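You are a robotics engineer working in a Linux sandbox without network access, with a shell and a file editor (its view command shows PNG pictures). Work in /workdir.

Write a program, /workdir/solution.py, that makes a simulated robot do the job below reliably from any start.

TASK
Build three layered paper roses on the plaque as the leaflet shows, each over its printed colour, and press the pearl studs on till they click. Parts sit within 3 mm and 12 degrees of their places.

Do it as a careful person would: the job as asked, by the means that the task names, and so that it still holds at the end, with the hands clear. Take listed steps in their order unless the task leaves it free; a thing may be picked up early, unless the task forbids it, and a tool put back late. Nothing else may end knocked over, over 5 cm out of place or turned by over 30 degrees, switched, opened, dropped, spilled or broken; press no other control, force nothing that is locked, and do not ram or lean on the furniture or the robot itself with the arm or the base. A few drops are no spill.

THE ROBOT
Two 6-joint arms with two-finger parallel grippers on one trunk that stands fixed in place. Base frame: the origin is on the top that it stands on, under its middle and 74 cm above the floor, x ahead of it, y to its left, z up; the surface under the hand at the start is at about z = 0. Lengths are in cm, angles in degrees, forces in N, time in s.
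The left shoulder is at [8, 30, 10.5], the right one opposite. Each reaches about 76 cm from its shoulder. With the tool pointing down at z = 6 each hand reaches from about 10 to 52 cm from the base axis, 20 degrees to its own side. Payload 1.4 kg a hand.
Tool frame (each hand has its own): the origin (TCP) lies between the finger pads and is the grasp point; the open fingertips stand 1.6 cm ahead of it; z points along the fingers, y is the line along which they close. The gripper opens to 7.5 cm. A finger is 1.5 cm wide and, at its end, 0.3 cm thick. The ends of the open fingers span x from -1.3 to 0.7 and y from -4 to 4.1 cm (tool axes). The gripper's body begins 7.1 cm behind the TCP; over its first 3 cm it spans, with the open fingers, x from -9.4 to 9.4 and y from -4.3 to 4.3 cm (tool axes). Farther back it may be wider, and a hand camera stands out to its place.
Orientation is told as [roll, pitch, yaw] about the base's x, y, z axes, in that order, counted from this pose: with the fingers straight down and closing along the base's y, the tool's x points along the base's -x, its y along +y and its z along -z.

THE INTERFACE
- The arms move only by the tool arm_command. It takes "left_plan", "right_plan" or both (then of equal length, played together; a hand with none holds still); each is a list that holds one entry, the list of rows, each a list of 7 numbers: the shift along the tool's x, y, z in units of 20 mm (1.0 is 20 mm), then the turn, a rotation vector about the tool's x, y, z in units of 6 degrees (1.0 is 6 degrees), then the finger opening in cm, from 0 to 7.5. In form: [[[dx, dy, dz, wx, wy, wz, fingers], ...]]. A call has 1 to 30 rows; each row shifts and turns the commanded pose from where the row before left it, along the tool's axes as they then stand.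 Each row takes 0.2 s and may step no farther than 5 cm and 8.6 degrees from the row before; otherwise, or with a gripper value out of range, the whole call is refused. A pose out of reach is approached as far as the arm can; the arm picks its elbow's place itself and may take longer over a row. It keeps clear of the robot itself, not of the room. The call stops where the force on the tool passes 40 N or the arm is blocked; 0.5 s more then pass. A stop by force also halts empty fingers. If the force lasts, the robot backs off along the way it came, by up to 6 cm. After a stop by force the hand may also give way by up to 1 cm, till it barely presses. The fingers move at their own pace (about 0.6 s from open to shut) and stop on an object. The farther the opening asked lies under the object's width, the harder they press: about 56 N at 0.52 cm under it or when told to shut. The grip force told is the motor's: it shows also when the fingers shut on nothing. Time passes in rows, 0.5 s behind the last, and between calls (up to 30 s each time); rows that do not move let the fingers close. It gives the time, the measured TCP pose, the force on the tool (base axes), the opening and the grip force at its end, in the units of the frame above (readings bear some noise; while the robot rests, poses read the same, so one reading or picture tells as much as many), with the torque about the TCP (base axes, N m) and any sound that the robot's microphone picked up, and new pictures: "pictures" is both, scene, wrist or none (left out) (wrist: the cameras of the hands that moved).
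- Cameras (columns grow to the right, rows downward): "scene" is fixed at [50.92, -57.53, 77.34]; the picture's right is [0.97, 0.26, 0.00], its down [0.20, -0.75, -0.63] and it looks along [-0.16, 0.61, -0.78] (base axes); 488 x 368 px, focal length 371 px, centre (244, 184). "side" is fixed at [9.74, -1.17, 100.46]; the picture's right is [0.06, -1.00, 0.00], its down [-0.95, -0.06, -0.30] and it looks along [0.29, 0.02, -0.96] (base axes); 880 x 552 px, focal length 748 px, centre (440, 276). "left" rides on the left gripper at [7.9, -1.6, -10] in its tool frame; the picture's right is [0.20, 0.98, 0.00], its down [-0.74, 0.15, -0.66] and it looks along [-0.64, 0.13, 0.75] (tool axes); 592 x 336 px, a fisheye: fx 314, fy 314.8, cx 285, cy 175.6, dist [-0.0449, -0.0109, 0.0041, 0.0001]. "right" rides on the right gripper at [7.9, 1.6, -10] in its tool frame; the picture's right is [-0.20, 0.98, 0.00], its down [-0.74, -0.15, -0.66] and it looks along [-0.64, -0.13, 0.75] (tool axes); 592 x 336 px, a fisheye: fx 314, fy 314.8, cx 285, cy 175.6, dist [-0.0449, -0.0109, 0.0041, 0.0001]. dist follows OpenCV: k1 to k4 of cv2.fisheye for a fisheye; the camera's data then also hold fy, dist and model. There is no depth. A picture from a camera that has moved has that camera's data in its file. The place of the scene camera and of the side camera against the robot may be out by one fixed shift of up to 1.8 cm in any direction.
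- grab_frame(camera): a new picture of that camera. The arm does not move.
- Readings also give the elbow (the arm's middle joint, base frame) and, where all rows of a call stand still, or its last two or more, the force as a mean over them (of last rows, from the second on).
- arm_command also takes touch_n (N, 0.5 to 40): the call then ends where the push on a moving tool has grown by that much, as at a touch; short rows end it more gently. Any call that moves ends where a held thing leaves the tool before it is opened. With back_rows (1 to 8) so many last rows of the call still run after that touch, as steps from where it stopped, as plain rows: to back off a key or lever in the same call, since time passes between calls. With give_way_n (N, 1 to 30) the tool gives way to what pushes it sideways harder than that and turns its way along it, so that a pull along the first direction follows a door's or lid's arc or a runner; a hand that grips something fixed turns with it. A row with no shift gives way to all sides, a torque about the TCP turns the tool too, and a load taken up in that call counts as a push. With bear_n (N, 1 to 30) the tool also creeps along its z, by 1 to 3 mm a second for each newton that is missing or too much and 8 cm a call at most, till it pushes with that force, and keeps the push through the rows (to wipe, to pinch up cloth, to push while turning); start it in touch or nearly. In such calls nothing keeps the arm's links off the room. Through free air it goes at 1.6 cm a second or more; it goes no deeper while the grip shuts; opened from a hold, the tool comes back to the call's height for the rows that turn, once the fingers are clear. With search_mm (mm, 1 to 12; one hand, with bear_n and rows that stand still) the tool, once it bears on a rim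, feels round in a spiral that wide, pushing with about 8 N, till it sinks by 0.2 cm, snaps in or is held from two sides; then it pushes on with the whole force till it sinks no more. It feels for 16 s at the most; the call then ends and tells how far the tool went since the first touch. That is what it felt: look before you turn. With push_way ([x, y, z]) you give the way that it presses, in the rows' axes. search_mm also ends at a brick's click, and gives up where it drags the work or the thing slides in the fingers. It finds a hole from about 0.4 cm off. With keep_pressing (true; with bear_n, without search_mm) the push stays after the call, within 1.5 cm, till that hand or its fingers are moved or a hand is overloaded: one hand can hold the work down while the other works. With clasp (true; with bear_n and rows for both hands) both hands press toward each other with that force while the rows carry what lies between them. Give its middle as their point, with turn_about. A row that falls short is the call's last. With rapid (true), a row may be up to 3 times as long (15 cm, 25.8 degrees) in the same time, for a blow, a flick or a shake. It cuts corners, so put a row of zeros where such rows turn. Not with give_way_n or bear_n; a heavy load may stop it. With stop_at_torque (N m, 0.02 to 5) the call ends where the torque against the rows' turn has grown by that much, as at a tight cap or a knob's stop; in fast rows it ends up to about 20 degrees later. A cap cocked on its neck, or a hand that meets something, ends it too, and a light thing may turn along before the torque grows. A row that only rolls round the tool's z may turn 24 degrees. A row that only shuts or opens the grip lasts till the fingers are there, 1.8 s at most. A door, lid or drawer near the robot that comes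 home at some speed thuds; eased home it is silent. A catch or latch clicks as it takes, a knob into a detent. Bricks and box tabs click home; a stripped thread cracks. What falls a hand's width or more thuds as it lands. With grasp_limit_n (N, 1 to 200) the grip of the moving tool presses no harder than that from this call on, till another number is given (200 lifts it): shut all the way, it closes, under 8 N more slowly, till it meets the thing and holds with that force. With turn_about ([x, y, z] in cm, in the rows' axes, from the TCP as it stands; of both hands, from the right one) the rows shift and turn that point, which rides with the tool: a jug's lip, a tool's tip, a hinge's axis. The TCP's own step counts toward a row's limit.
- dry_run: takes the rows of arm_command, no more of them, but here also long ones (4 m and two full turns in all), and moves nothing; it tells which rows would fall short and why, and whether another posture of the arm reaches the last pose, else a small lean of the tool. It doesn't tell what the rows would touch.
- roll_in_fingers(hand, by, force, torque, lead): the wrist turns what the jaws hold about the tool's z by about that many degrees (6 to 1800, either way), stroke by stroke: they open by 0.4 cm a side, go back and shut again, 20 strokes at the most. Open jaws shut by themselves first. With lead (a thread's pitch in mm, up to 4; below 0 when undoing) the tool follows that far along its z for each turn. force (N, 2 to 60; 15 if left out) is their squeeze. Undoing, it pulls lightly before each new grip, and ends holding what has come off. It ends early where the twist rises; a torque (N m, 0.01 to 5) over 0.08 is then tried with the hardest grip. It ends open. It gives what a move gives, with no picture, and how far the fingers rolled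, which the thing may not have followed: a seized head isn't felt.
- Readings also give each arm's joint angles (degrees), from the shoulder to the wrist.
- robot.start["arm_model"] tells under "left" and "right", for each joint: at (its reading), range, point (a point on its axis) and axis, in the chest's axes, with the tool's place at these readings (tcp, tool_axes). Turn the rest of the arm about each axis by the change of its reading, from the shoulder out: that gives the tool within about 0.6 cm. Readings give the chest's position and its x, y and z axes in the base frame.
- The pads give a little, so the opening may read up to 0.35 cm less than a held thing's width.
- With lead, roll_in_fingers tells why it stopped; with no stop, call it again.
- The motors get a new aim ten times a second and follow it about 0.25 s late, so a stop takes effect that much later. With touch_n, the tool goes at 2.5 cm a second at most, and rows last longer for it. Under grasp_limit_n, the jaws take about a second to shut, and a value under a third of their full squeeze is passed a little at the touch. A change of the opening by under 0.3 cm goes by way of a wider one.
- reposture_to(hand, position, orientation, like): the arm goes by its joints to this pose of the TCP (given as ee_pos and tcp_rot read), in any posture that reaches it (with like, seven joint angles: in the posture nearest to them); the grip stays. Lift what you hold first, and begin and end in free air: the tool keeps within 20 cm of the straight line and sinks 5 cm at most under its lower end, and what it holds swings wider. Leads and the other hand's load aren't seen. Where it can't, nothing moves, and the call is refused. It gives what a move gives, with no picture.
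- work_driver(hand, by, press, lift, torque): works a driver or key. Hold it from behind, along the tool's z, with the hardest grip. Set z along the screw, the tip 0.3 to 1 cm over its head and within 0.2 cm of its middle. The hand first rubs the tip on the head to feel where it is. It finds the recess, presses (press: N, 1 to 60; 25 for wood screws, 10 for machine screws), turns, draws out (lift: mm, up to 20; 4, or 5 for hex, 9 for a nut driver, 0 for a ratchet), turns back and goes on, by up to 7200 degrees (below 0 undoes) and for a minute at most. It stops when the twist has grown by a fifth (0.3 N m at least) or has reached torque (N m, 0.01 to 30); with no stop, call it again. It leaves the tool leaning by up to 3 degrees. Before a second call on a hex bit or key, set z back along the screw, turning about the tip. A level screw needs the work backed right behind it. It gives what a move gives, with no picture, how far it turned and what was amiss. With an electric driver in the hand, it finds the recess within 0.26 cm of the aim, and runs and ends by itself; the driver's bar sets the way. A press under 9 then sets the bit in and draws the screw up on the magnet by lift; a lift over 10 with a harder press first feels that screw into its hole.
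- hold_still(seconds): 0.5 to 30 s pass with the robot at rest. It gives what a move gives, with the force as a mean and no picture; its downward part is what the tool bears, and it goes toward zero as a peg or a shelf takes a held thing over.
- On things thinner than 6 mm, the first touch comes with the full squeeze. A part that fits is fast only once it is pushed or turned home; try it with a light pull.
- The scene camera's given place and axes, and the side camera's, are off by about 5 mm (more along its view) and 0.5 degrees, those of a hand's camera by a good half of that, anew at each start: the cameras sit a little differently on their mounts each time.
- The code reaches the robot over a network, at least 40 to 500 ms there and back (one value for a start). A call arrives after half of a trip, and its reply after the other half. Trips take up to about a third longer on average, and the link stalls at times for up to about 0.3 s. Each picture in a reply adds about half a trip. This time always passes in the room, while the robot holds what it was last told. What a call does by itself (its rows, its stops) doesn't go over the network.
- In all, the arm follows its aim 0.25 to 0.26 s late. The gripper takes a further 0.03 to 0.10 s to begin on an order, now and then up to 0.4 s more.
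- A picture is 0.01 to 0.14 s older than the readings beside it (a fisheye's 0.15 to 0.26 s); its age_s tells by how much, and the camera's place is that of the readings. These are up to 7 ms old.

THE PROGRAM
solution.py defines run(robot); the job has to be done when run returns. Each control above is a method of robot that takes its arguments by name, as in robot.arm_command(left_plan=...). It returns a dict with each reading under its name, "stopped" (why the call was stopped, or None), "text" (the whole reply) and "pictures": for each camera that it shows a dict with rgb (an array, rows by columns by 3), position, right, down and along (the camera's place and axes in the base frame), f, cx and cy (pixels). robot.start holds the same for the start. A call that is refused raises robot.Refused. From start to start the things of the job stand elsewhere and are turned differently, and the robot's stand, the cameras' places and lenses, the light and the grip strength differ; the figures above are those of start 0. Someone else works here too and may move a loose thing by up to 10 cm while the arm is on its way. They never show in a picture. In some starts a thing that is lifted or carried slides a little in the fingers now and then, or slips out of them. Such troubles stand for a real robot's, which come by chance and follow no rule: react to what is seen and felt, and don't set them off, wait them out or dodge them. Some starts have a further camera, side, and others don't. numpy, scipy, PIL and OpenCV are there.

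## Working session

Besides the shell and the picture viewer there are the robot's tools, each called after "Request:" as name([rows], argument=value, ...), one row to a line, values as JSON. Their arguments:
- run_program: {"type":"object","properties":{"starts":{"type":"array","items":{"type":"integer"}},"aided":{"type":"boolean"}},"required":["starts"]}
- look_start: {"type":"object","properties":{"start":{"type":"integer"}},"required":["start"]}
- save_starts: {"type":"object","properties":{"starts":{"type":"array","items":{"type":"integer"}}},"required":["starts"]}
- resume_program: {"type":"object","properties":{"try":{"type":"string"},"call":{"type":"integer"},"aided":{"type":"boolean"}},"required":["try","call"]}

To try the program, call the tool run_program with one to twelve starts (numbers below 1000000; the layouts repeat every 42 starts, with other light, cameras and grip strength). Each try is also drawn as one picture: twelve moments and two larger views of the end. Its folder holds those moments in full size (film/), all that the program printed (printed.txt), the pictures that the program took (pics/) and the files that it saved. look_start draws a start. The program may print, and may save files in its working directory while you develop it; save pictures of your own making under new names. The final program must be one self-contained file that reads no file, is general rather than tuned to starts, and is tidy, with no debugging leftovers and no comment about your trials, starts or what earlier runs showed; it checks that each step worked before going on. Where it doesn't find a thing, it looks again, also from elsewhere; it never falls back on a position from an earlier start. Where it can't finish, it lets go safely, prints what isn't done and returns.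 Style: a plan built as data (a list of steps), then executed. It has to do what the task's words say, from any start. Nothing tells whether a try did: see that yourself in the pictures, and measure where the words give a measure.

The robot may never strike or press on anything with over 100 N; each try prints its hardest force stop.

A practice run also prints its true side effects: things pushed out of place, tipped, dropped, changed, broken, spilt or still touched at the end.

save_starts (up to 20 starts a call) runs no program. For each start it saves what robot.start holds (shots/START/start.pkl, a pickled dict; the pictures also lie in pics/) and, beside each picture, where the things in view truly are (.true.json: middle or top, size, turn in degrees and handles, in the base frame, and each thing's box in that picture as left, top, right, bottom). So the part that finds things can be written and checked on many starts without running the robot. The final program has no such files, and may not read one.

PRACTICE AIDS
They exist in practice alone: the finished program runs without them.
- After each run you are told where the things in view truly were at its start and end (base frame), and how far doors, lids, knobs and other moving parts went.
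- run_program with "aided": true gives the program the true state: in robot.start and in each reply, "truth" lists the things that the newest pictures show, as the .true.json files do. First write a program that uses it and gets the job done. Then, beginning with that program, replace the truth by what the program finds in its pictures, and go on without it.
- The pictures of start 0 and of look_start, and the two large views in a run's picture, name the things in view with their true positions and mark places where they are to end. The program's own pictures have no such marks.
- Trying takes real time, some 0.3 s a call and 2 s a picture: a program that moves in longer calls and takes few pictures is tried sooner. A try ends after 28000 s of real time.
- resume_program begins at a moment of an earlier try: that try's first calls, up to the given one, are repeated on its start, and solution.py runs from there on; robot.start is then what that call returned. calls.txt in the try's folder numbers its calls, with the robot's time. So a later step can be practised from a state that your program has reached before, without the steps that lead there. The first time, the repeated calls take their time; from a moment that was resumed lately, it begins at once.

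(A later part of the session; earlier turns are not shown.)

```bash
cd /workdir && cat src/f_room.py src/g_spot.py devlog.py t11.py
```

```text
# ---------------------------------------------------------------- the room

CELL = 0.5
MAP_X, MAP_Y = np.arange(-8, 82, CELL), np.arange(-90, 90, CELL)
MAP = np.dstack([*np.meshgrid(MAP_X, MAP_Y, indexing="ij"), np.zeros((len(MAP_X), len(MAP_Y)))])
STAND_SLOPE, STAND_HEIGHT, STAND_DEPTH = 63 * DEG, 28, 16
TRAVEL_HEIGHT = 6.8
TRAY_FLOOR, TRAY_RIM = 0.4, 1.2

# Balls (x, y, z, radius) that cover the gripper's body and its camera, in the tool frame.
HAND_BALLS = np.array([(x, y, -9.3, 2.3) for x in (-7.2, -4.2, -1.2) for y in (-2.8, 0, 2.8)]
                      + [(8.2, y, -10.3, 2.8) for y in (-1.8, 1.8)] + [(3.5, 0, -11.5, 2.5), (-4.4, 0, -12.5, 3.6)])


def cells(points):
    rows = np.round((np.asarray(points)[..., :2] - MAP[0, 0, :2]) / CELL).astype(int)
    return tuple(np.moveaxis(np.clip(rows, 0, np.subtract(MAP.shape[:2], 1)), -1, 0))


def is_table(colours):
    balance = (colours[..., 0] - colours[..., 2]) / colours[..., 1].clip(1)
    return (abs(greenness(colours) - 0.16) < 0.075) & (abs(balance) < 0.1) & (colours[..., 1] > 35)


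def is_tray(colours):
    red, green, blue = np.moveaxis(colours, -1, 0)
    return (blue > 1.07 * red) & (blue < 1.45 * red) & (blue > 0.98 * green) & (red < green) & (green < 150)


def rectangle(half, height):
    corners = np.array([(1, 1), (1, -1), (-1, -1), (-1, 1), (1, 1)]) * half
    line = np.concatenate([np.linspace(a, b, int(norm(a - b) / 0.2)) for a, b in zip(corners, corners[1:])])
    return np.c_[line, np.full(len(line), height)]


def outside(frame, half, points):
    """How far points lie outside of a rectangle; below zero within it."""
    return (abs(carry(inverse(frame), points)[..., :2]) - half).max(-1)


def find_trays(mask):
    """The pose and the half size of each tray on the map."""
    trays = []
    labels, count = ndimage.label(ndimage.binary_opening(mask, np.ones((5, 5))))
    for label in range(1, count + 1):
        middle, size, angle = cv2.minAreaRect(MAP[labels == label][:, :2].astype(np.float32))
        if min(size) > 15:
            trays.append((pose(turn(Z * angle * DEG), [*middle, 0]), np.array(size) / 2))
    return trays


def finger_points(opening):
    """Points on both fingers, in the tool frame."""
    points = [np.linspace(solid[k], solid[k + 4], 5) for solid in FINGER_SOLIDS for k in range(4)]
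    points = np.concatenate(points + [[(0.05, 0, FINGERTIP), (0.05, 0.27, FINGERTIP)]]) + Y * opening / 2
    return np.r_[points, points * [1, -1, 1]]


def drawn_in(joints, share):
    """These joints with the arm drawn some way toward a high, compact posture."""
    return np.r_[joints[0], joints[1:4] + share * (np.radians([5, 88, 85]) - joints[1:4]), joints[4:]]


def most_unlike(postures, count):
    """The first of these postures and those that differ most from it and each other."""
    chosen = postures[:1]
    while len(chosen) < min(count, len(postures)):
        chosen.append(max(postures, key=lambda joints: min(norm(joints - other) for other in chosen)))
    return chosen


class Room:
    """The table top, the leaflet stands at its back and the wall, as seen from above."""

    def __init__(self, views, bases, plaque):
        table, tray, seen = np.zeros((3, *MAP.shape[:2]))
        for view in views:
            pixels = view.pixels(MAP + Z * 0.6)
            colours = view.sample(pixels, cv2.blur(view.rgb, (3, 3)))
            shown = view.shows(pixels) * (view.frame[2, 3] / norm(MAP - view.frame[:3, 3], axis=2)) ** 4
            table, tray, seen = table + shown * is_table(colours), tray + shown * is_tray(colours), seen + shown
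        labels, _ = ndimage.label(ndimage.binary_opening(ndimage.binary_closing(table + tray > 0), iterations=3))
        self.top = ndimage.binary_fill_holes(labels == np.bincount(labels[labels > 0]).argmax())
        self.plaque, self.trays = plaque, find_trays(self.top & (tray > 0.5 * seen))
        known = [outside(*box, MAP) < 1 for box in self.trays + [(plaque, PLAQUE_HALF)]]
        self.cluttered = ndimage.binary_opening((table < 0.3 * seen) & ~np.any(known, 0), np.ones((12, 12)))
        back = np.where(self.top, MAP[..., 0], 0).max(0)
        back = ndimage.grey_closing(back, 24)
        self.foot = np.percentile(back[back > 30], 15)
        self.wall = max(self.foot + STAND_DEPTH, np.percentile(back, 90) - 1)
        self.beside_stand = (ndimage.distance_transform_edt(back > self.foot + 4) - 1) * CELL
        self.bases = bases

    def floor(self, place):
        """The height of what a thing at this place lies on."""
        if outside(self.plaque, PLAQUE_HALF, place) < 0:
            return PLAQUE_TOP
        return TRAY_FLOOR if any(outside(*tray, place) < -0.25 for tray in self.trays) else 0.0

    def from_edges(self, places):
        """How far places are from the nearest edge of a tray or of the plaque."""
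        return np.min([abs(outside(*box, places)) for box in self.trays + [(self.plaque, PLAQUE_HALF)]], axis=0)

    def edges(self):
        """Points on the low things that stand on the table."""
        rims = [carry(frame, rectangle(half - inset, TRAY_RIM)) for frame, half in self.trays for inset in (0.1, 0.5)]
        others = MAP[self.cluttered & ~ndimage.binary_erosion(self.cluttered)] + Z * 2
        pins = carry(self.plaque, [(*pin, PIN_HEIGHT) for pin in PINS.values()])
        return np.concatenate([*rims, others, pins, carry(self.plaque, rectangle(PLAQUE_HALF, 0))])

    def gaps(self, points):
        """How far each point is from the stands, the wall and the robot's posts."""
        x, z = points[:, 0], points[:, 2]
        front = (self.foot - x) * np.sin(STAND_SLOPE) + z * np.cos(STAND_SLOPE)
        stand = np.maximum.reduce([front, self.beside_stand[cells(points)[1]], z - STAND_HEIGHT])
        mast = norm(points[:, :2], axis=1) - np.interp(z, (4, 10), (4.7, 2.4))
        posts = [norm(points[:, :2] - base, axis=1) - 3.8 for base in self.bases]
        return np.minimum.reduce([stand, self.wall - x, mast, *posts])

    def on_robot(self, place):
        """Whether a place lies on the mast's foot or on an arm's base plate."""
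        return norm(place[:2]) < 6.5 or any((abs(place[:2] - base) < (4.6, 10.6)).all() for base in self.bases)

    def toward_robot(self, place):
        """The direction from a place to the nearest of the robot's posts."""
        return np.r_[unit(min((post - place[:2] for post in [np.zeros(2), *self.bases]), key=norm)), 0]

    def clearance(self, arm, joints, opening=WIDE_OPEN):
        """How far the arm is from anything tall, and its hand's body from what lies on the table."""
        places, wrist, ideal = arm.linkage.chain(joints + joint_errors(joints, arm.error))
        tool = arm.tool_at(joints)
        motors = carry(inverse(ideal), np.r_[carry(wrist, [X * 0, X * 4.5]), places[2:]])
        middles, radii = carry(tool, np.r_[HAND_BALLS[:, :3], motors]), np.r_[HAND_BALLS[:, 3], 3.6, 3.6, 4.5]
        fingers = carry(tool, finger_points(opening))
        return min((np.minimum(self.gaps(middles), middles[:, 2]) - radii).min(), self.gaps(fingers).min() + 1.5)

    def routes(self, arm, goal):
        """Lists of joint goals that lead there: first those high enough for the fingers and their load."""
        def room_on(goals):
            path = np.concatenate([np.linspace(*pair, 16) for pair in zip([arm.joints] + goals, goals)])
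            tips = np.array([carry(arm.tool_at(joints), fingers)[:, 2].min() for joints in path])
            free = np.array([self.clearance(arm, joints, arm.opening) for joints in path])
            return min(tips.min() - min(tips[0], tips[-1], TRAVEL_HEIGHT) + 0.4,
                       free.min() - min(free[0], free[-1], 3) + 0.4)

        fingers = finger_points(arm.opening)
        routes = [[goal]] + [[drawn_in(arm.joints, share), drawn_in(goal, share), goal] for share in (0.25, 0.6, 1)]
        return sorted(routes, key=lambda goals: max(0, -room_on(goals)))

    def vantages(self, arm, point, distances):
        """Joints that show this point ahead of the fingers, from the first distance that has any; steepest first."""
        bearing = np.arctan2(*(point[:2] - arm.linkage.base)[::-1])
        sight, found = unit(np.array([0, -0.25, 1])), []
        for angles in itertools.product((5, -10, -25, -40), (-30, 0, 30), (-100, -60, 0, 60, 100)):
            turned = turn(Z * bearing) @ Rotation.from_euler("YXZ", angles, degrees=True).as_matrix() @ TOOL_DOWN
            tool = pose(turned, point - turned @ carry(arm.mount, sight * distances[0]))
            joints = arm.solve(tool)
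            high = carry(tool, finger_points(WIDE_OPEN))[:, 2].min() > TRAVEL_HEIGHT + 1.4
            if joints is not None and high and self.clearance(arm, joints) > 4:
                found.append((((tool @ arm.mount)[:3, :3] @ sight)[2], joints))
        if not found and distances[1:]:
            return self.vantages(arm, point, distances[1:])
        return [joints for _, joints in sorted(found, key=lambda entry: entry[0])]


# ---------------------------------------------------------------- finding loose parts

KINDS = {"green": ["leaf"], "pearl": ["stud"], **{colour: ["large", "medium", "small"] for colour in PINS}}


class Part:
    """A loose part as it was last seen; worth tells how good that look was."""

    def __init__(self, kind, tint, frame, worth):
        self.kind, self.tint, self.frame, self.worth = kind, tint, frame, worth
        self.shape, self.spread = SHAPES[kind], np.zeros((6, 6))

    @property
    def place(self):
        return self.frame[:3, 3]

    def refit(self, view, play, reaches=(10, 6, 3, 2)):
        """The part with its pose fitted to this view, having moved by about play; None where it doesn't fit."""
        seen, spread, share = fit_part(view, self.kind, self.tint, inverse(view.frame) @ self.frame,
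                                       self.spread + play, reaches)
        fitted = Part(self.kind, self.tint, view.frame @ seen, self.worth)
        fitted.spread = spread
        return fitted if share > 0.5 else None


def silhouette(view, shape, frame):
    pixels = np.clip(view.pixels(carry(frame, shape.corners)), -500, 1000)
    return shape.draw(np.zeros_like(view.free), pixels)


def centroid(mask):
    moments = cv2.moments(mask, True)
    return np.array([moments["m10"], moments["m01"]]) / max(moments["m00"], 1)


def overlay(view, mask, shape, frame):
    """Slides a shape over its floor till it covers the mask; gives how well it does, and its pose."""
    level, goal = carry(frame, Z * shape.height / 2)[2], centroid(mask)
    drawn = silhouette(view, shape, frame) & view.free
    for _ in range(2):
        if drawn.any():
            frame = pose(at=view.on_level(goal, level) - view.on_level(centroid(drawn), level)) @ frame
            drawn = silhouette(view, shape, frame) & view.free
    return cv2.countNonZero(drawn & mask) / cv2.countNonZero(drawn | mask), frame


def surroundings(view, place, radius):
    """The share of a ring around this place that shows table, tray or plaque."""
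    pixels = view.pixels(ring(radius, 0, 36) + place)[None]
    colours = view.sample(pixels)
    ground = is_table(colours) | is_tray(colours)
    if view.plaque is not None:
        ground |= outside(view.plaque, PLAQUE_HALF, view.on_level(pixels, PLAQUE_TOP)) < 1
    return (ground & view.shows(pixels)).sum() / max(view.shows(pixels).sum(), 12)


def recognise(view, room, patch, tint):
    """The part that this patch of one tint shows, or None."""
    middle = view.on_level(patch.mean(0), 1.0)
    distance = norm(middle - view.frame[:3, 3])
    if distance > 58 or view.frame[2, 3] < 0.3 * distance or room.on_robot(middle):
        return None
    mask = np.zeros_like(view.free)
    mask[patch[:, 1], patch[:, 0]] = 1
    floor, fits = room.floor(middle), []
    for kind in KINDS[tint]:
        shape = SHAPES[kind]
        frames = [pose(turn(Z * angle), [*middle[:2], floor]) for angle in np.arange(0, shape.period, 12 * DEG)]
        if 0.3 < len(patch) / max(cv2.countNonZero(silhouette(view, shape, frames[0])), 1) < 2.2:
            fits += [(*overlay(view, mask, shape, frame), kind) for frame in frames]
    overlap, frame, kind = max(fits, key=lambda fit: fit[0], default=(0, None, None))
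    if overlap < (0.4 if tint == "pearl" else 0.55):
        return None
    shown = view.shows(view.pixels(carry(frame, SHAPES[kind].corners))).mean()
    around = surroundings(view, carry(frame, Z * 0.6), SHAPES[kind].radius + 0.9)
    if shown < 0.5 or around < 0.45:
        return None
    part = Part(kind, tint, frame, overlap * shown ** 2 * np.sqrt(around / max(distance, 20)))
    return measure(view, room, part) if distance < 28 else part


def measure(view, room, part):
    """The part's exact pose from a close view. It lies flat on its floor unless it clearly leans."""
    floor, on_edge = room.floor(part.place), room.from_edges(part.place) < part.shape.radius + 0.8
    height = 0.08 + 0.01 * max(0, norm(part.place[:2] - view.arm.linkage.base) - 42)
    tilt = {"stud": 0.01, "leaf": 0.08 if on_edge else 0.015}.get(part.kind, 0.15 if on_edge else 0.04)
    part.frame = levelled(part.frame, floor)
    fitted = part.refit(view, scatter([0.5, 0.5, height], tilt, 0.3 if part.shape.lobes else 0.001), (8, 6, 4, 3, 2))
    if fitted and lean(fitted.frame) > 3.5 * DEG:
        part.frame = pose(fitted.frame, [*fitted.place[:2], floor + HUB_RADIUS * lean(fitted.frame)])
        return part.refit(view, scatter([0.5, 0.5, height], tilt, 0.1))
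    return fitted


def without_roses(view, built, tint):
    """A copy of a view in which what belongs on the plaque and has this tint is hidden."""
    view = copy.copy(view)
    if view.plaque is not None:
        hidden = np.zeros_like(view.free)
        for colour, kinds in built.items():
            if colour == tint:
                hidden |= silhouette(view, PRINT, view.plaque @ seat("leaf", colour))
            for kind in kinds:
                if tint_of(kind, colour) == tint:
                    hidden |= silhouette(view, SHAPES[kind], view.plaque @ seat(kind, colour))
        view.free = view.free & 1 - cv2.dilate(hidden, np.ones((9, 9)))
        if tint == "pearl":
            box = np.r_[rectangle(PLAQUE_HALF, 0), rectangle(PLAQUE_HALF, -PLAQUE_TOP)]
            view.hide(carry(inverse(view.frame) @ view.plaque, box))
    return view


def spot_parts(view, room, built):
    """All loose parts in this view."""
    views = {tint: without_roses(view, built, tint) for tint in KINDS}
    parts = [recognise(views[tint], room, patch, tint) for tint in KINDS for patch in patches(views[tint], tint)]
    return [part for part in parts if part]


def plainly_in(view, part):
    """Whether this view has to show the part, if it is still there."""
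    near = norm(part.place - view.frame[:3, 3]) < min(36, 1.5 * view.frame[2, 3])
    return near and view.shows(view.pixels(carry(part.frame, part.shape.corners))).all()


def merge(known, found):
    """The known parts and those just found; of two sightings of the same part, the better one."""
    for part in found:
        same = [old for old in known if old.tint == part.tint
                and norm(old.place - part.place) < max(old.shape.radius, part.shape.radius, 2)]
        if all(part.worth > 0.9 * old.worth for old in same):
            known = [old for old in known if old not in same] + [part]
    return known


import pickle as _pk, time as _tm, traceback as _tb
np.set_printoptions(precision=2,suppress=True,linewidth=200,floatmode='fixed',sign=' ')
LOG=[];_F=open('trace.txt','w');_S=[]
def tr(*a): print('#%d'%len(LOG),*a,file=_F,flush=True)
def six(F): return np.r_[F[:3,3],turn_vector(F)/DEG]
class Tap:
    def __init__(s,robot):
        s._r=robot;s.start=robot.start;s.Refused=robot.Refused
    def __getattr__(s,n):
        f=getattr(s._r,n)
        def g(**k):
            r=f(**k);LOG.append(dict(call=n,kw=k,r=r))
            if n!='grab_frame':
                ex=[l[:200] for l in r['text'].split('\n') if not l.startswith(('left_','right_','chest','clock','pictures','every row')) and 'joints allow' not in l and l.strip()]
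                ex=[l for l in ex if not l.startswith('stops so far')]
                if ex: tr('     ',n,ex)
            return r
        return g
def wrapm(C,name,after=None,before=None):
    f=getattr(C,name)
    def g(s,*a,**k):
        if before: before(s,*a)
        try: r=f(s,*a,**k)
        except (Trouble,Hopeless) as e:
            if not hasattr(e,'seen'): e.seen=1;tr('  !!',name,e)
            raise
        if after: after(s,r,*a)
        return r
    g.__name__=name;setattr(C,name,g)
def _snap(s,v): v.log=LOG[-1];v.n=len(LOG);v.log.update(arm=s.name,joints=s.joints,width=s.width)
wrapm(Arm,'snap',_snap)
wrapm(Arm,'develop',lambda s,v,_:v.log.update(frame=v.frame,mount=s.mount,balance=s.balance,error=s.error.copy()))
_fp=fit_part;_Q=[0]
def fit_part(v,k,t,e,sp,re):
    r=_fp(v,k,t,e,sp,re);v.log.setdefault('fits',[]).append((k,t,r[0]));v.log.setdefault('fitargs',[]).append((k,t,e,sp,re,r[2]));_Q[0]=round(r[2],2);return r
_fq=find_plaque
def find_plaque(v,*a):
    r=_fq(v,*a);v.log['plaqueargs']=a
    if r: v.log['plaque']=r[0];v.log['psd']=np.sqrt(np.diag(r[1])[:3])
    return r
_rs=rim_support
def rim_support(v,sh,F):
    r=_rs(v,sh,F);tr('    rim %.2f %d'%(r[0],round(r[1]/DEG)));return r
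def _tl(): return [l for l in LOG if l['call']=='grab_frame'][-1]
def _true(kind,colour):
    T=_tl()['r'].get('truth',[]);P=[pose(turn(Z*x['yaw']*DEG),[*x['centre'][:2],PLAQUE_TOP]) for x in T if 'plaque' in x['name']]
    if not P: return None
    S=P[0]@seat(kind,colour);C=[(carry(inverse(S),x['centre'])-Z*x['size'][2]/2,x['tilt'],round(wrap(x['yaw']*DEG-heading(S),SHAPES[kind].period)/DEG)) for x in T if kind in x['name'] and (kind in('leaf','stud') or colour in x['name'])]
    return min(C,key=lambda c:norm(c[0]),default=None)
def _conf(s,r,arm,kind,colour):
    t=_true(kind,colour);tr('  => ',r,t);_tl()['confirm']=(kind,colour,t)
    _S.append('%s%s%s'%(kind[:2],colour[:2],'' if t is None else '%+d'%t[2]+('' if norm(t[0])<.3 and t[1]<8 else '(BAD)')))
if 'Builder' in globals():
    wrapm(Scout,'survey',lambda s,r:(tr('plaque',s.room.plaque[:2,3],round(heading(s.room.plaque)/DEG),'foot',s.room.foot,'trays',len(s.room.trays),' '.join('%s-%s(%.0f,%.0f)%.2f'%(p.kind[:2],p.tint[:2],*p.place[:2],p.worth) for p in s.parts)),LOG[-1].update(room=dict(s.room.__dict__))))
    wrapm(Scout,'search',before=lambda s,*a:tr('  search',*a))
    wrapm(Scout,'refind_plaque',lambda s,r,a:tr('  refound',s.room.plaque[:2,3],round(heading(s.room.plaque)/DEG)))
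    wrapm(Scout,'track_plaque');wrapm(Scout,'travel');wrapm(Arm,'move')
    wrapm(Builder,'mount',before=lambda s,*a:tr('MOUNT',*a))
    wrapm(Builder,'choose',lambda s,g,*a:g and tr('  choose %s cost %.1f tilt %.0f spin %.0f direct %d'%(g.arm.name,g.cost,np.arcsin(g.hold[2,0])/DEG,g.joints[5]/DEG,g.direct),g.grip.width,g.part.place,'lean %.0f'%(lean(g.part.frame)/DEG)))
    wrapm(Builder,'pick_up')
    wrapm(Builder,'watch_load',lambda s,v,arm,*a:(v.log.update(held=(arm.load.kind,arm.load.tint,arm.held)),tr('    held',arm.held[:3,3],'lean %.0f'%(lean(arm.tool@arm.held)/DEG),'z %.2f'%(arm.tool@arm.held)[2,3],_Q[0],arm.width)))
    wrapm(Builder,'sight_pin',lambda s,r,arm,c:tr('      tip',r,'sd',_tl()['psd'],'true',(_true(arm.load.kind,c) or [0])[0]-Z*(PIN_HEIGHT-seat(arm.load.kind,c)[2,3]),arm.reply[arm.name+'_force']))
    wrapm(Builder,'set_down',lambda s,r,*a:tr('  set down',s.parts[-1].place))
    wrapm(Builder,'bring_over_pin',lambda s,r,arm,c:tr('  over',np.round(arm.joints/DEG).astype(int)))
    wrapm(Builder,'thread');wrapm(Builder,'press',lambda s,r,arm,*a:tr('  pressed',arm.reply[arm.name+'_force']));wrapm(Builder,'confirm',_conf)
    PLAN=[(getattr(Builder,f.__name__),d) for f,d in PLAN]
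def _end():
    seen={};P=None
    for l in LOG:
        T=l['r'].get('truth',[])
        for x in T:
            if 'plaque' in x['name']: P=pose(turn(Z*x['yaw']*DEG),[*x['centre'][:2],PLAQUE_TOP])
        for x in T if any('plaque' in x['name'] for x in T) else []:
            for k in SHAPES:
                for c in PINS:
                    S=P@seat(k,c)
                    if k in x['name'] and (k in('leaf','stud') or c in x['name']):
                        d=carry(inverse(S),x['centre'])-Z*x['size'][2]/2
                        if norm(d)<1.5: seen[k,c]=norm(d),round(wrap(x['yaw']*DEG-heading(S),SHAPES[k].period)/DEG)*(k!='stud')
    return len(seen),['%s %s %.2f %d'%(*k,*v) for k,v in seen.items() if v[0]>.22 or abs(v[1])>3]
_run=run
def run(robot):
    t=_tm.process_time()
    try: _run(Tap(robot))
    finally:
        try: print('END',_end())
        except Exception as e: print(repr(e))
        _pk.dump((LOG,robot.start),open('log.pkl','wb'));print('cpu %.0f pics %d'%(_tm.process_time()-t,sum('frame' in l for l in LOG)))
from dev import *
from truth import things
np.set_printoptions(precision=1)
A,V,LOG=replay('runs/013_start21',lambda n:0);A=list(A.values())
for a in A: a.error=USUAL_ERROR
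room=Room.__new__(Room);room.foot=55;room.wall=74;room.beside_stand=np.full(len(MAP_Y),30.);room.bases=[a.linkage.base for a in A];room.trays=[];room.cluttered=np.zeros(MAP.shape[:2],bool)
n=0;rel=0;t0=time.time()
for i in range(int(sys.argv[1]),40,2):
    TH=things(i);pl=[t for t in TH if 'plaque' in t['name']][0];P=room.plaque=pose(turn(Z*pl['yaw']*DEG),[*pl['centre'][:2],PLAQUE_TOP]);out=[]
    cols=itertools.cycle(PINS);parts=[(Part(*kt(t['name']),pose(turn(Z*t['yaw']*DEG),[*t['centre'][:2],0]),1),t) for t in sorted(TH,key=lambda t:t['name']) if kt(t['name'])[0]]
    for part,t in parts:
        k,c=part.kind,part.tint;r=min(norm(part.place[:2]-a.linkage.base) for a in A)
        if 15<r<52 and norm(part.place)>12: continue
        col=c if c in PINS else next(cols);K=list(SHAPES);TT=np.concatenate([room.edges()]+[carry(p.frame,p.shape.corners)+Z*.4 for p,_ in parts if p is not part and K.index(p.kind)>=K.index(k)])
        G=grasps(room,A,part,TT,{col:{a:stances(room,a,k,P@on_tip(k,col),True) for a in A}})[col];n+=1
        if not G: out.append('NONE %s %s %s'%(k,t['centre'],t['yaw']));continue
        g=min(G,key=lambda g:g.cost);rel+=not g.direct
        if g.cost>8: out.append('%s%s r%d t%d w%.1f c%.0f n%d'%(k[:2],'' if g.direct else '*',r,round(np.arcsin(g.hold[2,0])/DEG),g.grip.width,g.cost,len(G)))
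    if out: print(i,', '.join(out))
print(n,rel,time.time()-t0)
```

```bash
cd /workdir && cat src/b_view.py src/c_parts.py src/d_plaque.py
```

```text
# ---------------------------------------------------------------- pictures and edges

# One finger's outline in the tool frame, with y counted from its pad.
FINGER_EDGES = [((0.637, 2.375, -5.11), (0.627, 0.754, -1.2), 12),
                ((0.627, 0.754, -1.2), (0.614, 0.245, 1.69), 8),
                ((0.54, 0.14, 1.59), (0.54, 0.04, 1.59), 2),
                ((-0.636, -0.055, 1.351), (-5.474, 0.261, -3.943), 12)]
FINGER_SOLIDS = [[(0.6, 0, 1.62), (0.6, 0.27, 1.62), (-0.5, 0, 1.6), (-0.5, 0.27, 1.6),
                  (0.63, 0, -1.2), (0.63, 0.76, -1.2), (-3, 0.05, -1.2), (-3, 0.76, -1.2)],
                 [(0.63, 0, -1.2), (0.63, 0.76, -1.2), (-3, 0.05, -1.2), (0.64, 2.45, -5.1),
                  (0.7, 2.7, -6.5), (0.7, 0.2, -7.5), (0.7, 2.7, -8.5), (-8.4, 0.35, -7.2)]]
FINGERTIP = 1.6
STEP = 0.25


class View:
    """A picture with its lens, its place (frame) and the pixels that the hand leaves free."""

    def __init__(self, data):
        self.rgb = np.asarray(data["rgb"], np.float32)
        self.lens = Lens(data)
        self.frame, self.plaque = camera_pose(data), None
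        self.free = cv2.erode((self.rgb.max(2) > 4).astype(np.uint8), np.ones((7, 7)),
                              borderType=cv2.BORDER_CONSTANT, borderValue=0)

    def hide(self, points, margin=2):
        """Takes the outline of these points (camera frame) out of the free pixels."""
        hull = cv2.convexHull(np.round(self.lens.pixels(points)).astype(np.int32))
        cv2.fillConvexPoly(self.free, hull, 0)
        cv2.polylines(self.free, [hull], True, 0, 2 * margin + 1)

    def hide_fingers(self, mount, opening):
        for side in (-1, 1):
            for solid in FINGER_SOLIDS:
                self.hide(carry(inverse(mount), (solid + Y * opening / 2) * [1, side, 1]))
        rail = [(x, y, z) for x, z in ((0.7, -6.3), (0.7, -9), (-6, -9)) for y in np.linspace(-6.5, 6.5, 9)]
        self.hide(carry(inverse(mount), rail))

    def hide_arm(self, base, places):
        """Hides an arm's links, given by the places of its joints."""
        line = np.concatenate([np.linspace(*pair, 9) for pair in zip([[*base, 3], *places], places)])
        ball = 4.6 * unit(np.array(list(itertools.product((-1, 0, 1), repeat=3))))
        for middle in carry(inverse(self.frame), line):
            if middle[2] > 2 and norm(middle) > 6:
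                self.hide(middle + ball)

    def sample(self, pixels, image=None):
        image = self.rgb if image is None else image
        grid = np.asarray(pixels, np.float32)
        if not grid.size:
            return np.zeros(grid.shape[:-1] + image.shape[2:], image.dtype)
        found = cv2.remap(image, grid.reshape(len(grid), -1, 2), None, cv2.INTER_LINEAR)
        return found.reshape(grid.shape[:-1] + image.shape[2:])

    def shows(self, pixels):
        return self.sample(np.round(pixels), self.free) > 0

    def pixels(self, points):
        return self.lens.pixels(carry(inverse(self.frame), points))

    def on_level(self, pixels, height):
        rays = self.lens.rays(pixels) @ self.frame[:3, :3].T
        return self.frame[:3, 3] + rays * (height - self.frame[2, 3]) / np.minimum(rays[..., 2:], -1e-3)

    def search(self, pixels, normals, reach, strength):
        """Looks along each normal for the peak of strength(colours); gives its offset and if it is one."""
        steps = np.arange(-reach - 4, reach + 4 + STEP / 2, STEP)
        grid = pixels[:, None] + normals[:, None] * steps[:, None]
        score = strength(self.sample(grid))
        peak = (score >= np.roll(score, 1, 1)) & (score >= np.roll(score, -1, 1)) & (score > 1)
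        peak &= (np.roll(score, 1, 1) > 0) & (np.roll(score, -1, 1) > 0) & (abs(steps) <= reach) & self.shows(grid)
        best = np.clip((peak * score / (1 + (steps / reach) ** 2)).argmax(1), 1, len(steps) - 2)
        rows = np.arange(len(pixels))
        before, at, after = (score[rows, best + k] for k in (-1, 0, 1))
        fine = 0.5 * (before - after) / np.minimum(before - 2 * at + after, -1e-9)
        return steps[best] + STEP * np.clip(fine, -1, 1), peak[rows, best]


def slope(colours, blur=0.75):
    return ndimage.gaussian_filter1d(colours, blur / STEP, axis=1, order=1) / STEP


def beside(colours, pixels):
    """The colours so many pixels farther along the normal."""
    return np.roll(colours, -round(pixels / STEP), axis=1)


def robust_fit(misfit, start, scale, prior, rounds=4):
    """Gauss-Newton with outlier weights on misfit(x), none on prior(x); gives x and its information."""
    x = np.array(start, float)
    for _ in range(rounds):
        soft, firm = misfit(x), prior(x)
        both = np.r_[soft, firm]
        jacobian = np.array([(np.r_[misfit(x + d), prior(x + d)] - both) / 1e-5 for d in np.eye(len(x)) * 1e-5]).T
        weight = np.r_[1 / (scale ** 2 + soft ** 2), np.ones(len(firm))]
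        information = jacobian.T @ (jacobian * weight[:, None])
        x -= np.linalg.solve(information, jacobian.T @ (weight * both))
    return x, information


def edge_normals(lens, points, tangents):
    pixels = lens.pixels(points)
    along = unit(lens.pixels(points + 0.01 * tangents) - pixels)
    return pixels, np.c_[along[:, 1], -along[:, 0]]


def find_mount(given, views):
    """The hand camera's true pose in the tool frame, from the fingers' outline at several openings."""
    def dark_to_light(colours):
        grey = colours.mean(2)
        return slope(grey) / 6 * (beside(grey, -2) < 95)

    def outline(opening):
        points, tangents = [], []
        for side in (-1, 1):
            for start, end, count in FINGER_EDGES[:4 if opening > 3.5 else 3]:
                start, end = (np.array([start, end]) + Y * opening / 2) * [1, side, 1]
                points += list(start + np.linspace(0.12, 0.88, count)[:, None] * (end - start))
                tangents += [side * (start - end)] * count
        return np.array(points), np.array(tangents)

    def refine(step, reaches):
        for reach in reaches:
            back, matches = inverse(nudged(given, step)), []
            for view in views:
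                points, tangents = outline(view.width)
                pixels, normals = edge_normals(lens, carry(back, points), tangents @ back[:3, :3].T)
                shift, found = view.search(pixels, normals, reach, dark_to_light)
                matches.append(np.c_[points, pixels + normals * shift[:, None], normals][found])
            matches = np.concatenate(matches)

            def misfit(x):
                pixels = lens.pixels(carry(inverse(nudged(given, x)), matches[:, :3]))
                return ((pixels - matches[:, 3:5]) * matches[:, 5:]).sum(1)

            step, _ = robust_fit(misfit, step, max(0.5, reach / 5), lambda x: x / np.repeat([0.3, 0.4 * DEG], 3))
        return (abs(misfit(step)) < 0.6).sum(), step

    lens = views[0].lens
    guesses = [np.zeros(6)] + [np.r_[axis * sign * 0.6, 0, 0, 0] for axis in (X, Y, Z) for sign in (-1, 1)]
    fits = [refine(guess, (24, 12, 6, 3, 2)) for guess in guesses]
    return nudged(given, max(fits, key=lambda fit: fit[0])[1])


def white_balance(views):
    """The gains that give the green table top its usual colour."""
    colours = np.concatenate([cv2.blur(view.rgb, (5, 5))[view.free > 0][::7] for view in views])
    ratios = (colours / colours[:, 1:2].clip(1))[(colours[:, 1] > 70) & (colours.max(1) < 235)]
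    table = ratios[abs(ratios[:, 0] + ratios[:, 2] - 1.72) < 0.12]
    return (np.array([0.86, 1, 0.86]) / np.median(table, axis=0)).astype(np.float32)


# ---------------------------------------------------------------- the parts

# Hue, hue spread and least saturation of each paper colour.
TINTS = {"pink": (338, 24, 0.2), "yellow": (44, 17, 0.36), "purple": (270, 24, 0.2), "green": (112, 30, 0.25)}
HUB_RADIUS, HUB_HEIGHT, HOLE_RADIUS = 0.75, 0.45, 0.16


def tinted(colours, tint):
    """Which of these colours are the paper of this tint."""
    hue, strength, value = np.moveaxis(cv2.cvtColor(colours.astype(np.float32), cv2.COLOR_RGB2HSV), -1, 0)
    if tint == "pearl":
        warm = colours[..., 0] > 0.96 * colours[..., 2]
        return warm & (abs(greenness(colours) - 0.022) < 0.062) & (strength < 0.18) & (value > 45)
    middle, spread, least = TINTS[tint]
    return (abs(wrap(hue - middle, 360)) < spread) & (strength > least) & (strength * value > 11)


def greenness(colours):
    return 1 - (colours[..., 0] + colours[..., 2] + 2) / (2 * colours[..., 1] + 2)


def saturation(colours):
    return 1 - colours.min(-1) / np.maximum(colours.max(-1), 1)


def ring(radius, height, count=24):
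    angles = np.linspace(0, 2 * np.pi, count, endpoint=False)
    return np.c_[radius * np.cos(angles), radius * np.sin(angles), np.full(count, height)]


class Shape:
    """A part's outline as convex pieces. Its frame lies under the hub, with x along one lobe."""

    def __init__(self, lobes, edge):
        self.lobes, self.edge = lobes, np.array(edge)
        self.radius, self.height = self.edge[:, 0].max(), self.edge[:, -1].max()
        self.period = 2 * np.pi / (lobes or 36)
        if lobes:
            lobe = np.r_[self.edge, self.edge[:0:-1] * [1, -1, 1]]
            pieces = [lobe @ turn(Z * 2 * np.pi * k / lobes) for k in range(lobes)] + [ring(HUB_RADIUS, HUB_HEIGHT)]
        else:
            pieces = [np.concatenate([ring(*level) for level in edge])]
        self.corners = np.concatenate(pieces)
        self.pieces = np.split(np.arange(len(self.corners)), np.cumsum([len(piece) for piece in pieces])[:-1])

    def hulls(self, pixels):
        return [piece[cv2.convexHull(pixels[piece].astype(np.float32), returnPoints=False)[:, 0]]
                for piece in self.pieces]

    def draw(self, canvas, pixels):
        for hull in self.hulls(pixels):
            cv2.fillConvexPoly(canvas, np.round(pixels[hull] * 8).astype(np.int32), 1, shift=3)
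        return canvas

    def outline(self, pixels):
        """Points on the silhouette, as weights of the corners, with their outward normals."""
        weights, normals, picks = [], [], np.eye(len(pixels))
        for hull in self.hulls(pixels):
            following = np.roll(hull, -1)
            sides = pixels[following] - pixels[hull]
            run = np.r_[0, np.cumsum(norm(sides, axis=1))]
            share, side = np.modf(np.interp(np.arange(0, run[-1] - 0.1, 2), run, np.arange(len(run))))
            side = side.astype(int)
            weights += list(picks[hull[side]] * (1 - share[:, None]) + picks[following[side]] * share[:, None])
            normals += list(unit(sides[side, ::-1] * [1, -1]))
        weights, normals = np.reshape(weights, (-1, len(pixels))), np.reshape(normals, (-1, 2))
        corner = pixels.min(0) - 5
        covered = self.draw(np.zeros((2 * np.ptp(pixels, axis=0)[::-1] + 20).astype(int), np.uint8),
                            2 * (pixels - corner))
        outer = np.ones(len(weights), bool)
        for distance in (1.2, 2.5):
            probe = np.round(2 * (weights @ pixels + distance * normals - corner)).astype(int)
            outer &= covered[probe[:, 1], probe[:, 0]] == 0
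        return weights[outer], normals[outer]


# Half the edge of one lobe from its tip inward; for the stud, radius and height along its side.
SHAPES = {
    "leaf": Shape(2, [(3.63, 0, 0.73), (3.3, 0.4, 0.67), (2.94, 0.74, 0.62), (2.55, 1.02, 0.57), (2.16, 1.19, 0.53),
                      (1.73, 1.24, 0.48), (1.29, 1.12, 0.46), (0.86, 0.82, 0.44), (0.48, 0.36, 0.45)]),
    "large": Shape(5, [(2.83, 0, 1.63), (2.79, 0.46, 1.62), (2.72, 0.88, 1.54), (2.55, 1.29, 1.37), (2.25, 1.5, 1.14),
                       (1.89, 1.5, 0.92), (1.46, 1.32, 0.74), (1.0, 0.85, 0.59), (0.55, 0.4, 0.44)]),
    "medium": Shape(5, [(2.17, 0, 1.53), (2.14, 0.35, 1.51), (2.09, 0.67, 1.44), (1.98, 0.99, 1.28),
                        (1.75, 1.15, 1.05), (1.43, 1.18, 0.79), (0.83, 0.8, 0.48), (0.4, 0.5, 0.4)]),
    "small": Shape(5, [(1.56, 0, 1.24), (1.55, 0.23, 1.23), (1.52, 0.45, 1.17), (1.45, 0.66, 1.05),
                       (1.3, 0.8, 0.87), (1.08, 0.83, 0.66), (0.68, 0.64, 0.44), (0.4, 0.5, 0.4)]),
    "stud": Shape(0, [(0.5, 0), (0.7, 0.25), (0.7, 1.03), (0.57, 1.25), (0.32, 1.47)]),
}


def find_hole(view, frame):
    """The pixel of the hole's middle in a part at this pose in the camera frame, or None."""
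    steps = np.linspace(-0.45, 0.45, 37)
    spots = np.dstack([*np.meshgrid(steps, steps), np.full((37, 37), HUB_HEIGHT)])
    pixels = view.lens.pixels(carry(frame, spots))
    if not view.shows(pixels).all():
        return None
    colours, disc = view.sample(pixels), norm(spots[..., :2], axis=2) < 0.45
    paper = np.median(colours[disc], axis=0)
    chroma = paper - paper.mean()
    gone = np.clip(1 - colours @ chroma / max(chroma @ chroma, 1), 0, 1) * disc
    labels, count = ndimage.label(gone > 0.5)
    if not count:
        return None
    hole = labels == np.bincount(labels[labels > 0]).argmax()
    size = np.sqrt(hole.sum() / np.pi) * (steps[1] - steps[0]) / HOLE_RADIUS
    middle = spots[hole].mean(0)
    if not 0.65 < size < 1.3 or norm(spots[hole] - middle, axis=1).max() > 1.35 * size * HOLE_RADIUS:
        return None
    return view.lens.pixels(carry(frame, middle))


def hole_shift(view, frame):
    """How far the plainest spot on the hub of a part (camera frame) lies from where its hole should be."""
    steps = np.linspace(-0.9, 0.9, 37)
    spots = np.dstack([*np.meshgrid(steps, steps), np.full((37, 37), HUB_HEIGHT)])
    colours, radius = view.sample(view.lens.pixels(carry(frame, spots))), norm(spots[..., :2], axis=2)
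    odd = norm(colours - ndimage.median_filter(colours, (15, 15, 1)), axis=2) / colours.mean()
    spot = ndimage.gaussian_filter(np.sqrt(odd), 2) - ndimage.gaussian_filter(np.sqrt(odd), 5)
    return radius.flat[np.argmax(spot * (radius < 0.65) * (1 - radius / 2))]


def rim_support(view, shape, frame):
    """How well a picture's edges follow the rim of a part (camera frame), and its turn from that pose."""
    light = np.log(cv2.GaussianBlur(view.rgb, (0, 0), 0.8) + 10)
    slopes = [np.gradient(light, axis=axis) for axis in (1, 0)]
    shifts = np.array(list(itertools.product(np.arange(-3, 3.1, 0.75), repeat=2)))
    scores = []
    for angle in np.radians(np.arange(-36, 36, 2) if shape.lobes else [0]):
        pixels = view.lens.pixels(carry(frame @ pose(turn(Z * angle)), shape.corners))
        weights, normals = shape.outline(pixels)
        shown = view.shows(weights @ pixels)
        grid = (weights @ pixels)[shown, None] + shifts
        across = sum(view.sample(grid, image) * normals[shown, k, None, None] for k, image in enumerate(slopes))
        scores.append((np.tanh(norm(across, axis=2) / 0.06).sum(0).max() / max(shown.sum(), len(shown) / 2), angle))
    return max(scores)


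def match_outline(view, shape, tint, frame, reach):
    """Corner weights, found pixels and normals of the silhouette, and how many of its points are in view."""
    def paper_to_other(colours):
        inside, outside = beside(colours, -2), beside(colours, 2)
        if tint != "pearl":
            return norm(slope(colours), axis=2) / 2.5 * (tinted(inside, tint) & ~tinted(outside, tint))
        change = norm(slope(colours / colours.mean(2, keepdims=True).clip(1), 1), axis=2) / 0.012
        grey = (saturation(inside) < 0.45) & (saturation(outside) > saturation(inside) - 0.06)
        return np.hypot(change, slope(colours.mean(2)) / 5) * grey

    pixels = view.lens.pixels(carry(frame, shape.corners))
    weights, normals = shape.outline(np.clip(pixels, -200, 800))
    shift, found = view.search(weights @ pixels, normals, reach, paper_to_other)
    edges = weights @ pixels + normals * shift[:, None]
    return weights[found], edges[found], normals[found], view.shows(weights @ pixels).sum()


def fit_part(view, kind, tint, expected, spread, reaches):
    """Fits a part's pose in the camera frame to its silhouette and its hole.

    spread is the covariance of a step from the expected pose. A seventh unknown lets the silhouette swell, as
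    blur makes it. Gives the pose, its new spread and the share of the visible outline that was found.
    """
    shape, step = SHAPES[kind], np.zeros(7)
    stiffness = np.linalg.inv(np.linalg.cholesky(block_diag(spread, 0.5 ** 2)))
    for reach in reaches:
        weights, edges, normals, visible = match_outline(view, shape, tint, nudged(expected, step), reach)
        points = weights @ shape.corners
        hole = find_hole(view, nudged(expected, step)) if shape.lobes and reach < 4 else None
        if hole is not None:
            points, edges = np.r_[points, [Z * HUB_HEIGHT] * 16], np.r_[edges, [hole] * 16]
            normals = np.r_[normals, np.tile(np.eye(2), (8, 1))]
        outer = np.arange(len(points)) < len(weights)

        def misfit(x):
            return ((view.lens.pixels(carry(nudged(expected, x), points)) - edges) * normals).sum(1) + x[6] * outer

        step, information = robust_fit(misfit, step, max(0.7, reach / 4), lambda x: stiffness @ x, 3)
    share = (abs(misfit(step)[outer]) < 1).sum() / max(visible, 12)
    return nudged(expected, step), np.linalg.inv(information)[:6, :6], share


def patches(view, tint, least=20):
    """The pixels of each connected patch of this tint."""
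    mask = tinted(cv2.GaussianBlur(view.rgb, (0, 0), 0.9), tint).astype(np.uint8) & view.free
    count, labels, stats, _ = cv2.connectedComponentsWithStats(cv2.morphologyEx(mask, cv2.MORPH_OPEN, np.ones((3, 3))))
    return [np.argwhere(labels == k)[:, ::-1] for k in range(1, count) if least <= stats[k, 4] < 30000]


# ---------------------------------------------------------------- the plaque

# The plaque's frame lies in the middle of its top face, x along it and the writing toward -y.
PLAQUE_HALF = np.array([12.5, 6.5])
PLAQUE_TOP = 1.6
BORDER_HALF = np.array([11.27, 5.28])
PINS = {"pink": (-7.8, -0.4), "yellow": (0.0, 1.8), "purple": (7.8, -0.4)}
PIN_HEIGHT = 2.45
PRINTED_ROSE = np.array([2.08, 2.04, 1.91, 1.89, 2.04, 2.07, 2.00, 1.95, 1.90, 1.99, 2.09, 2.04,
                         1.96, 1.92, 2.01, 2.11, 2.04, 2.00, 1.97, 2.00, 2.04, 2.10, 2.02, 1.87,
                         2.01, 2.07, 2.03, 2.00, 1.97, 1.97, 2.00, 2.08, 2.06, 1.91, 1.94, 1.99])
PRINT = Shape(0, [(PRINTED_ROSE.max(), 0), (0.2, PIN_HEIGHT)])

# From the leaflet: how each layer is turned on the plaque, in degrees.
LEAF_TURNS = {"pink": 55, "yellow": 10, "purple": -55}
PETAL_TURNS = {"large": 36, "medium": 0, "small": 36, "stud": 0}


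def seat(kind, colour):
    """A part's final pose on the plaque."""
    degrees = LEAF_TURNS[colour] if kind == "leaf" else PETAL_TURNS[kind]
    return pose(turn(Z * degrees * DEG), [*PINS[colour], HUB_HEIGHT * list(SHAPES).index(kind)])


def on_tip(kind, colour):
    """That pose, lifted to the tip of the pin."""
    return pose(seat(kind, colour), [*PINS[colour], PIN_HEIGHT])


def tint_of(kind, colour):
    return {"leaf": "green", "stud": "pearl"}.get(kind, colour)


def border_points():
    points, tangents = [], []
    for along, count in ((0, 44), (1, 20)):
        for side in (-1, 1):
            line = np.zeros((count, 3))
            line[:, along] = np.linspace(-1, 1, count) * (BORDER_HALF[along] - 0.5)
            line[:, 1 - along] = side * BORDER_HALF[1 - along]
            points += list(line)
            tangents += [np.eye(3)[along]] * count
    return np.array(points), np.array(tangents)


def rose_points(colour):
    rim = ring(PRINTED_ROSE, 0, len(PRINTED_ROSE))
    return rim + [*PINS[colour], 0], unit(np.roll(rim, 1, 0) - np.roll(rim, -1, 0))


def gold_line(colours):
    smooth = ndimage.gaussian_filter1d(colours, 0.6 / STEP, axis=1)
    left, right = beside(smooth, -3.5), beside(smooth, 3.5)
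    paper = (left + right) / 2 + 1
    dip = 1 - smooth / paper
    plain = (saturation(left) < 0.25) & (saturation(right) < 0.25) & (abs(left - right).sum(2) < 0.15 * paper.sum(2))
    return dip[..., 2] / 0.06 * plain * (dip[..., 2] - dip[..., 0] > 0.02)


def ink_to_paper(colours):
    inside, outside = beside(colours, -2.5), beside(colours, 3)
    fits = (saturation(inside) > 0.22) & (saturation(outside) < 0.2) & (outside.sum(2) > inside.sum(2))
    return -slope(saturation(colours)) / 0.03 * fits


def fit_plaque(view, plaque, spread, bare, reaches):
    """Fits the plaque's pose in the camera frame to its border line and its bare printed roses.

    spread is the covariance of a step from the expected pose. Gives the pose, its new spread and the matches.
    """
    features = [(*border_points(), gold_line)] + [(*rose_points(colour), ink_to_paper) for colour in bare]
    step, stiffness = np.zeros(6), np.linalg.inv(np.linalg.cholesky(spread))
    for reach in reaches:
        frame, matches = nudged(plaque, step), []
        for points, tangents, strength in features:
            pixels, normals = edge_normals(view.lens, carry(frame, points), tangents @ frame[:3, :3].T)
            shift, found = view.search(pixels, normals, reach, strength)
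            matches.append(np.c_[points, pixels + normals * shift[:, None], normals][found])
        matches = np.concatenate(matches)

        def misfit(x):
            pixels = view.lens.pixels(carry(nudged(plaque, x), matches[:, :3]))
            return ((pixels - matches[:, 3:5]) * matches[:, 5:]).sum(1)

        step, information = robust_fit(misfit, step, max(0.7, reach / 5), lambda x: stiffness @ x)
    return nudged(plaque, step), np.linalg.inv(information), matches[abs(misfit(step)) < 1]


def spot_plaque(view, heights):
    """Rough poses of the plaque, from pairs of roses, printed or this high, that lie as far apart as its pins."""
    roses = []
    for colour in PINS:
        level = PLAQUE_TOP + heights[colour]
        for patch in patches(view, colour):
            rim = view.on_level(cv2.convexHull(patch.astype(np.int32))[:, 0], level)[:, :2].astype(np.float32)
            middle, radius = cv2.minEnclosingCircle(rim)
            around = view.pixels(ring(radius + 1.0, level) + [*middle, 0])[None]
            paper = tinted(view.sample(around), "pearl")[view.shows(around)]
            if 0.9 < radius < 4.5 and len(paper) and paper.mean() > 0.3:
                roses.append((colour, np.array(middle)))
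    guesses = []
    for (first, here), (second, there) in itertools.combinations(roses, 2):
        seen, printed = there - here, np.subtract(PINS[second], PINS[first])
        if first != second and 0.8 < norm(seen) / norm(printed) < 1.25:
            turned = turn(Z * (np.arctan2(*seen[::-1]) - np.arctan2(*printed[::-1])))
            eye = view.frame[:3, 3]
            pin = eye + (np.r_[here, PLAQUE_TOP] - eye) * norm(printed) / norm(seen)
            guesses.append(pose(turned, pin - turned @ [*PINS[first], 0]))
    return guesses


def find_plaque(view, guesses, bare, spread, reaches):
    """The best fit from these rough poses: the pose in the camera frame and its spread, or None."""
    best, most = None, 0
    for guess in guesses:
        seen, left, matches = fit_plaque(view, inverse(view.frame) @ guess, spread, bare, reaches)
        on_border = (abs(matches[:, :2]) == BORDER_HALF).any(1).sum()
        visible = view.shows(view.lens.pixels(carry(seen, border_points()[0]))).sum()
        if on_border > max(14, 0.55 * visible) and len(matches) > most:
            best, most = (seen, left), len(matches)
    return best


def calibrate(arms, sightings):
    """Sets each arm's errors from (arm, joints, plaque in camera, spread); gives the plaque's pose."""
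    def plaque_at(x):
        return pose(turn(Z * x[2]), [x[0], x[1], PLAQUE_TOP])

    def misfit(x):
        errors = dict(zip(arms, x[3:].reshape(len(arms), -1)))
        rows = [(error - USUAL_ERROR) / ERROR_SPREAD for error in errors.values()]
        for (arm, joints, seen, _), weight in zip(sightings, weights):
            row = weight @ offset(seen, inverse(arm.tool_at(joints, errors[arm]) @ arm.mount) @ plaque_at(x))
            rows.append(row / (1 + row @ row / 16) ** 0.25)
        return np.concatenate(rows)

    play = np.diag(np.repeat([0.07, 0.15 * DEG], 3) ** 2)
    weights = [np.linalg.inv(np.linalg.cholesky(sighting[3] + play)) for sighting in sightings]
    arm, joints, seen, _ = sightings[0]
    first = arm.tool_at(joints) @ arm.mount @ seen
    fit = least_squares(misfit, np.r_[first[:2, 3], heading(first), np.ravel([arm.error for arm in arms])]).x
    for arm, error in zip(arms, fit[3:].reshape(len(arms), -1)):
        arm.error = error
    return plaque_at(fit)
```

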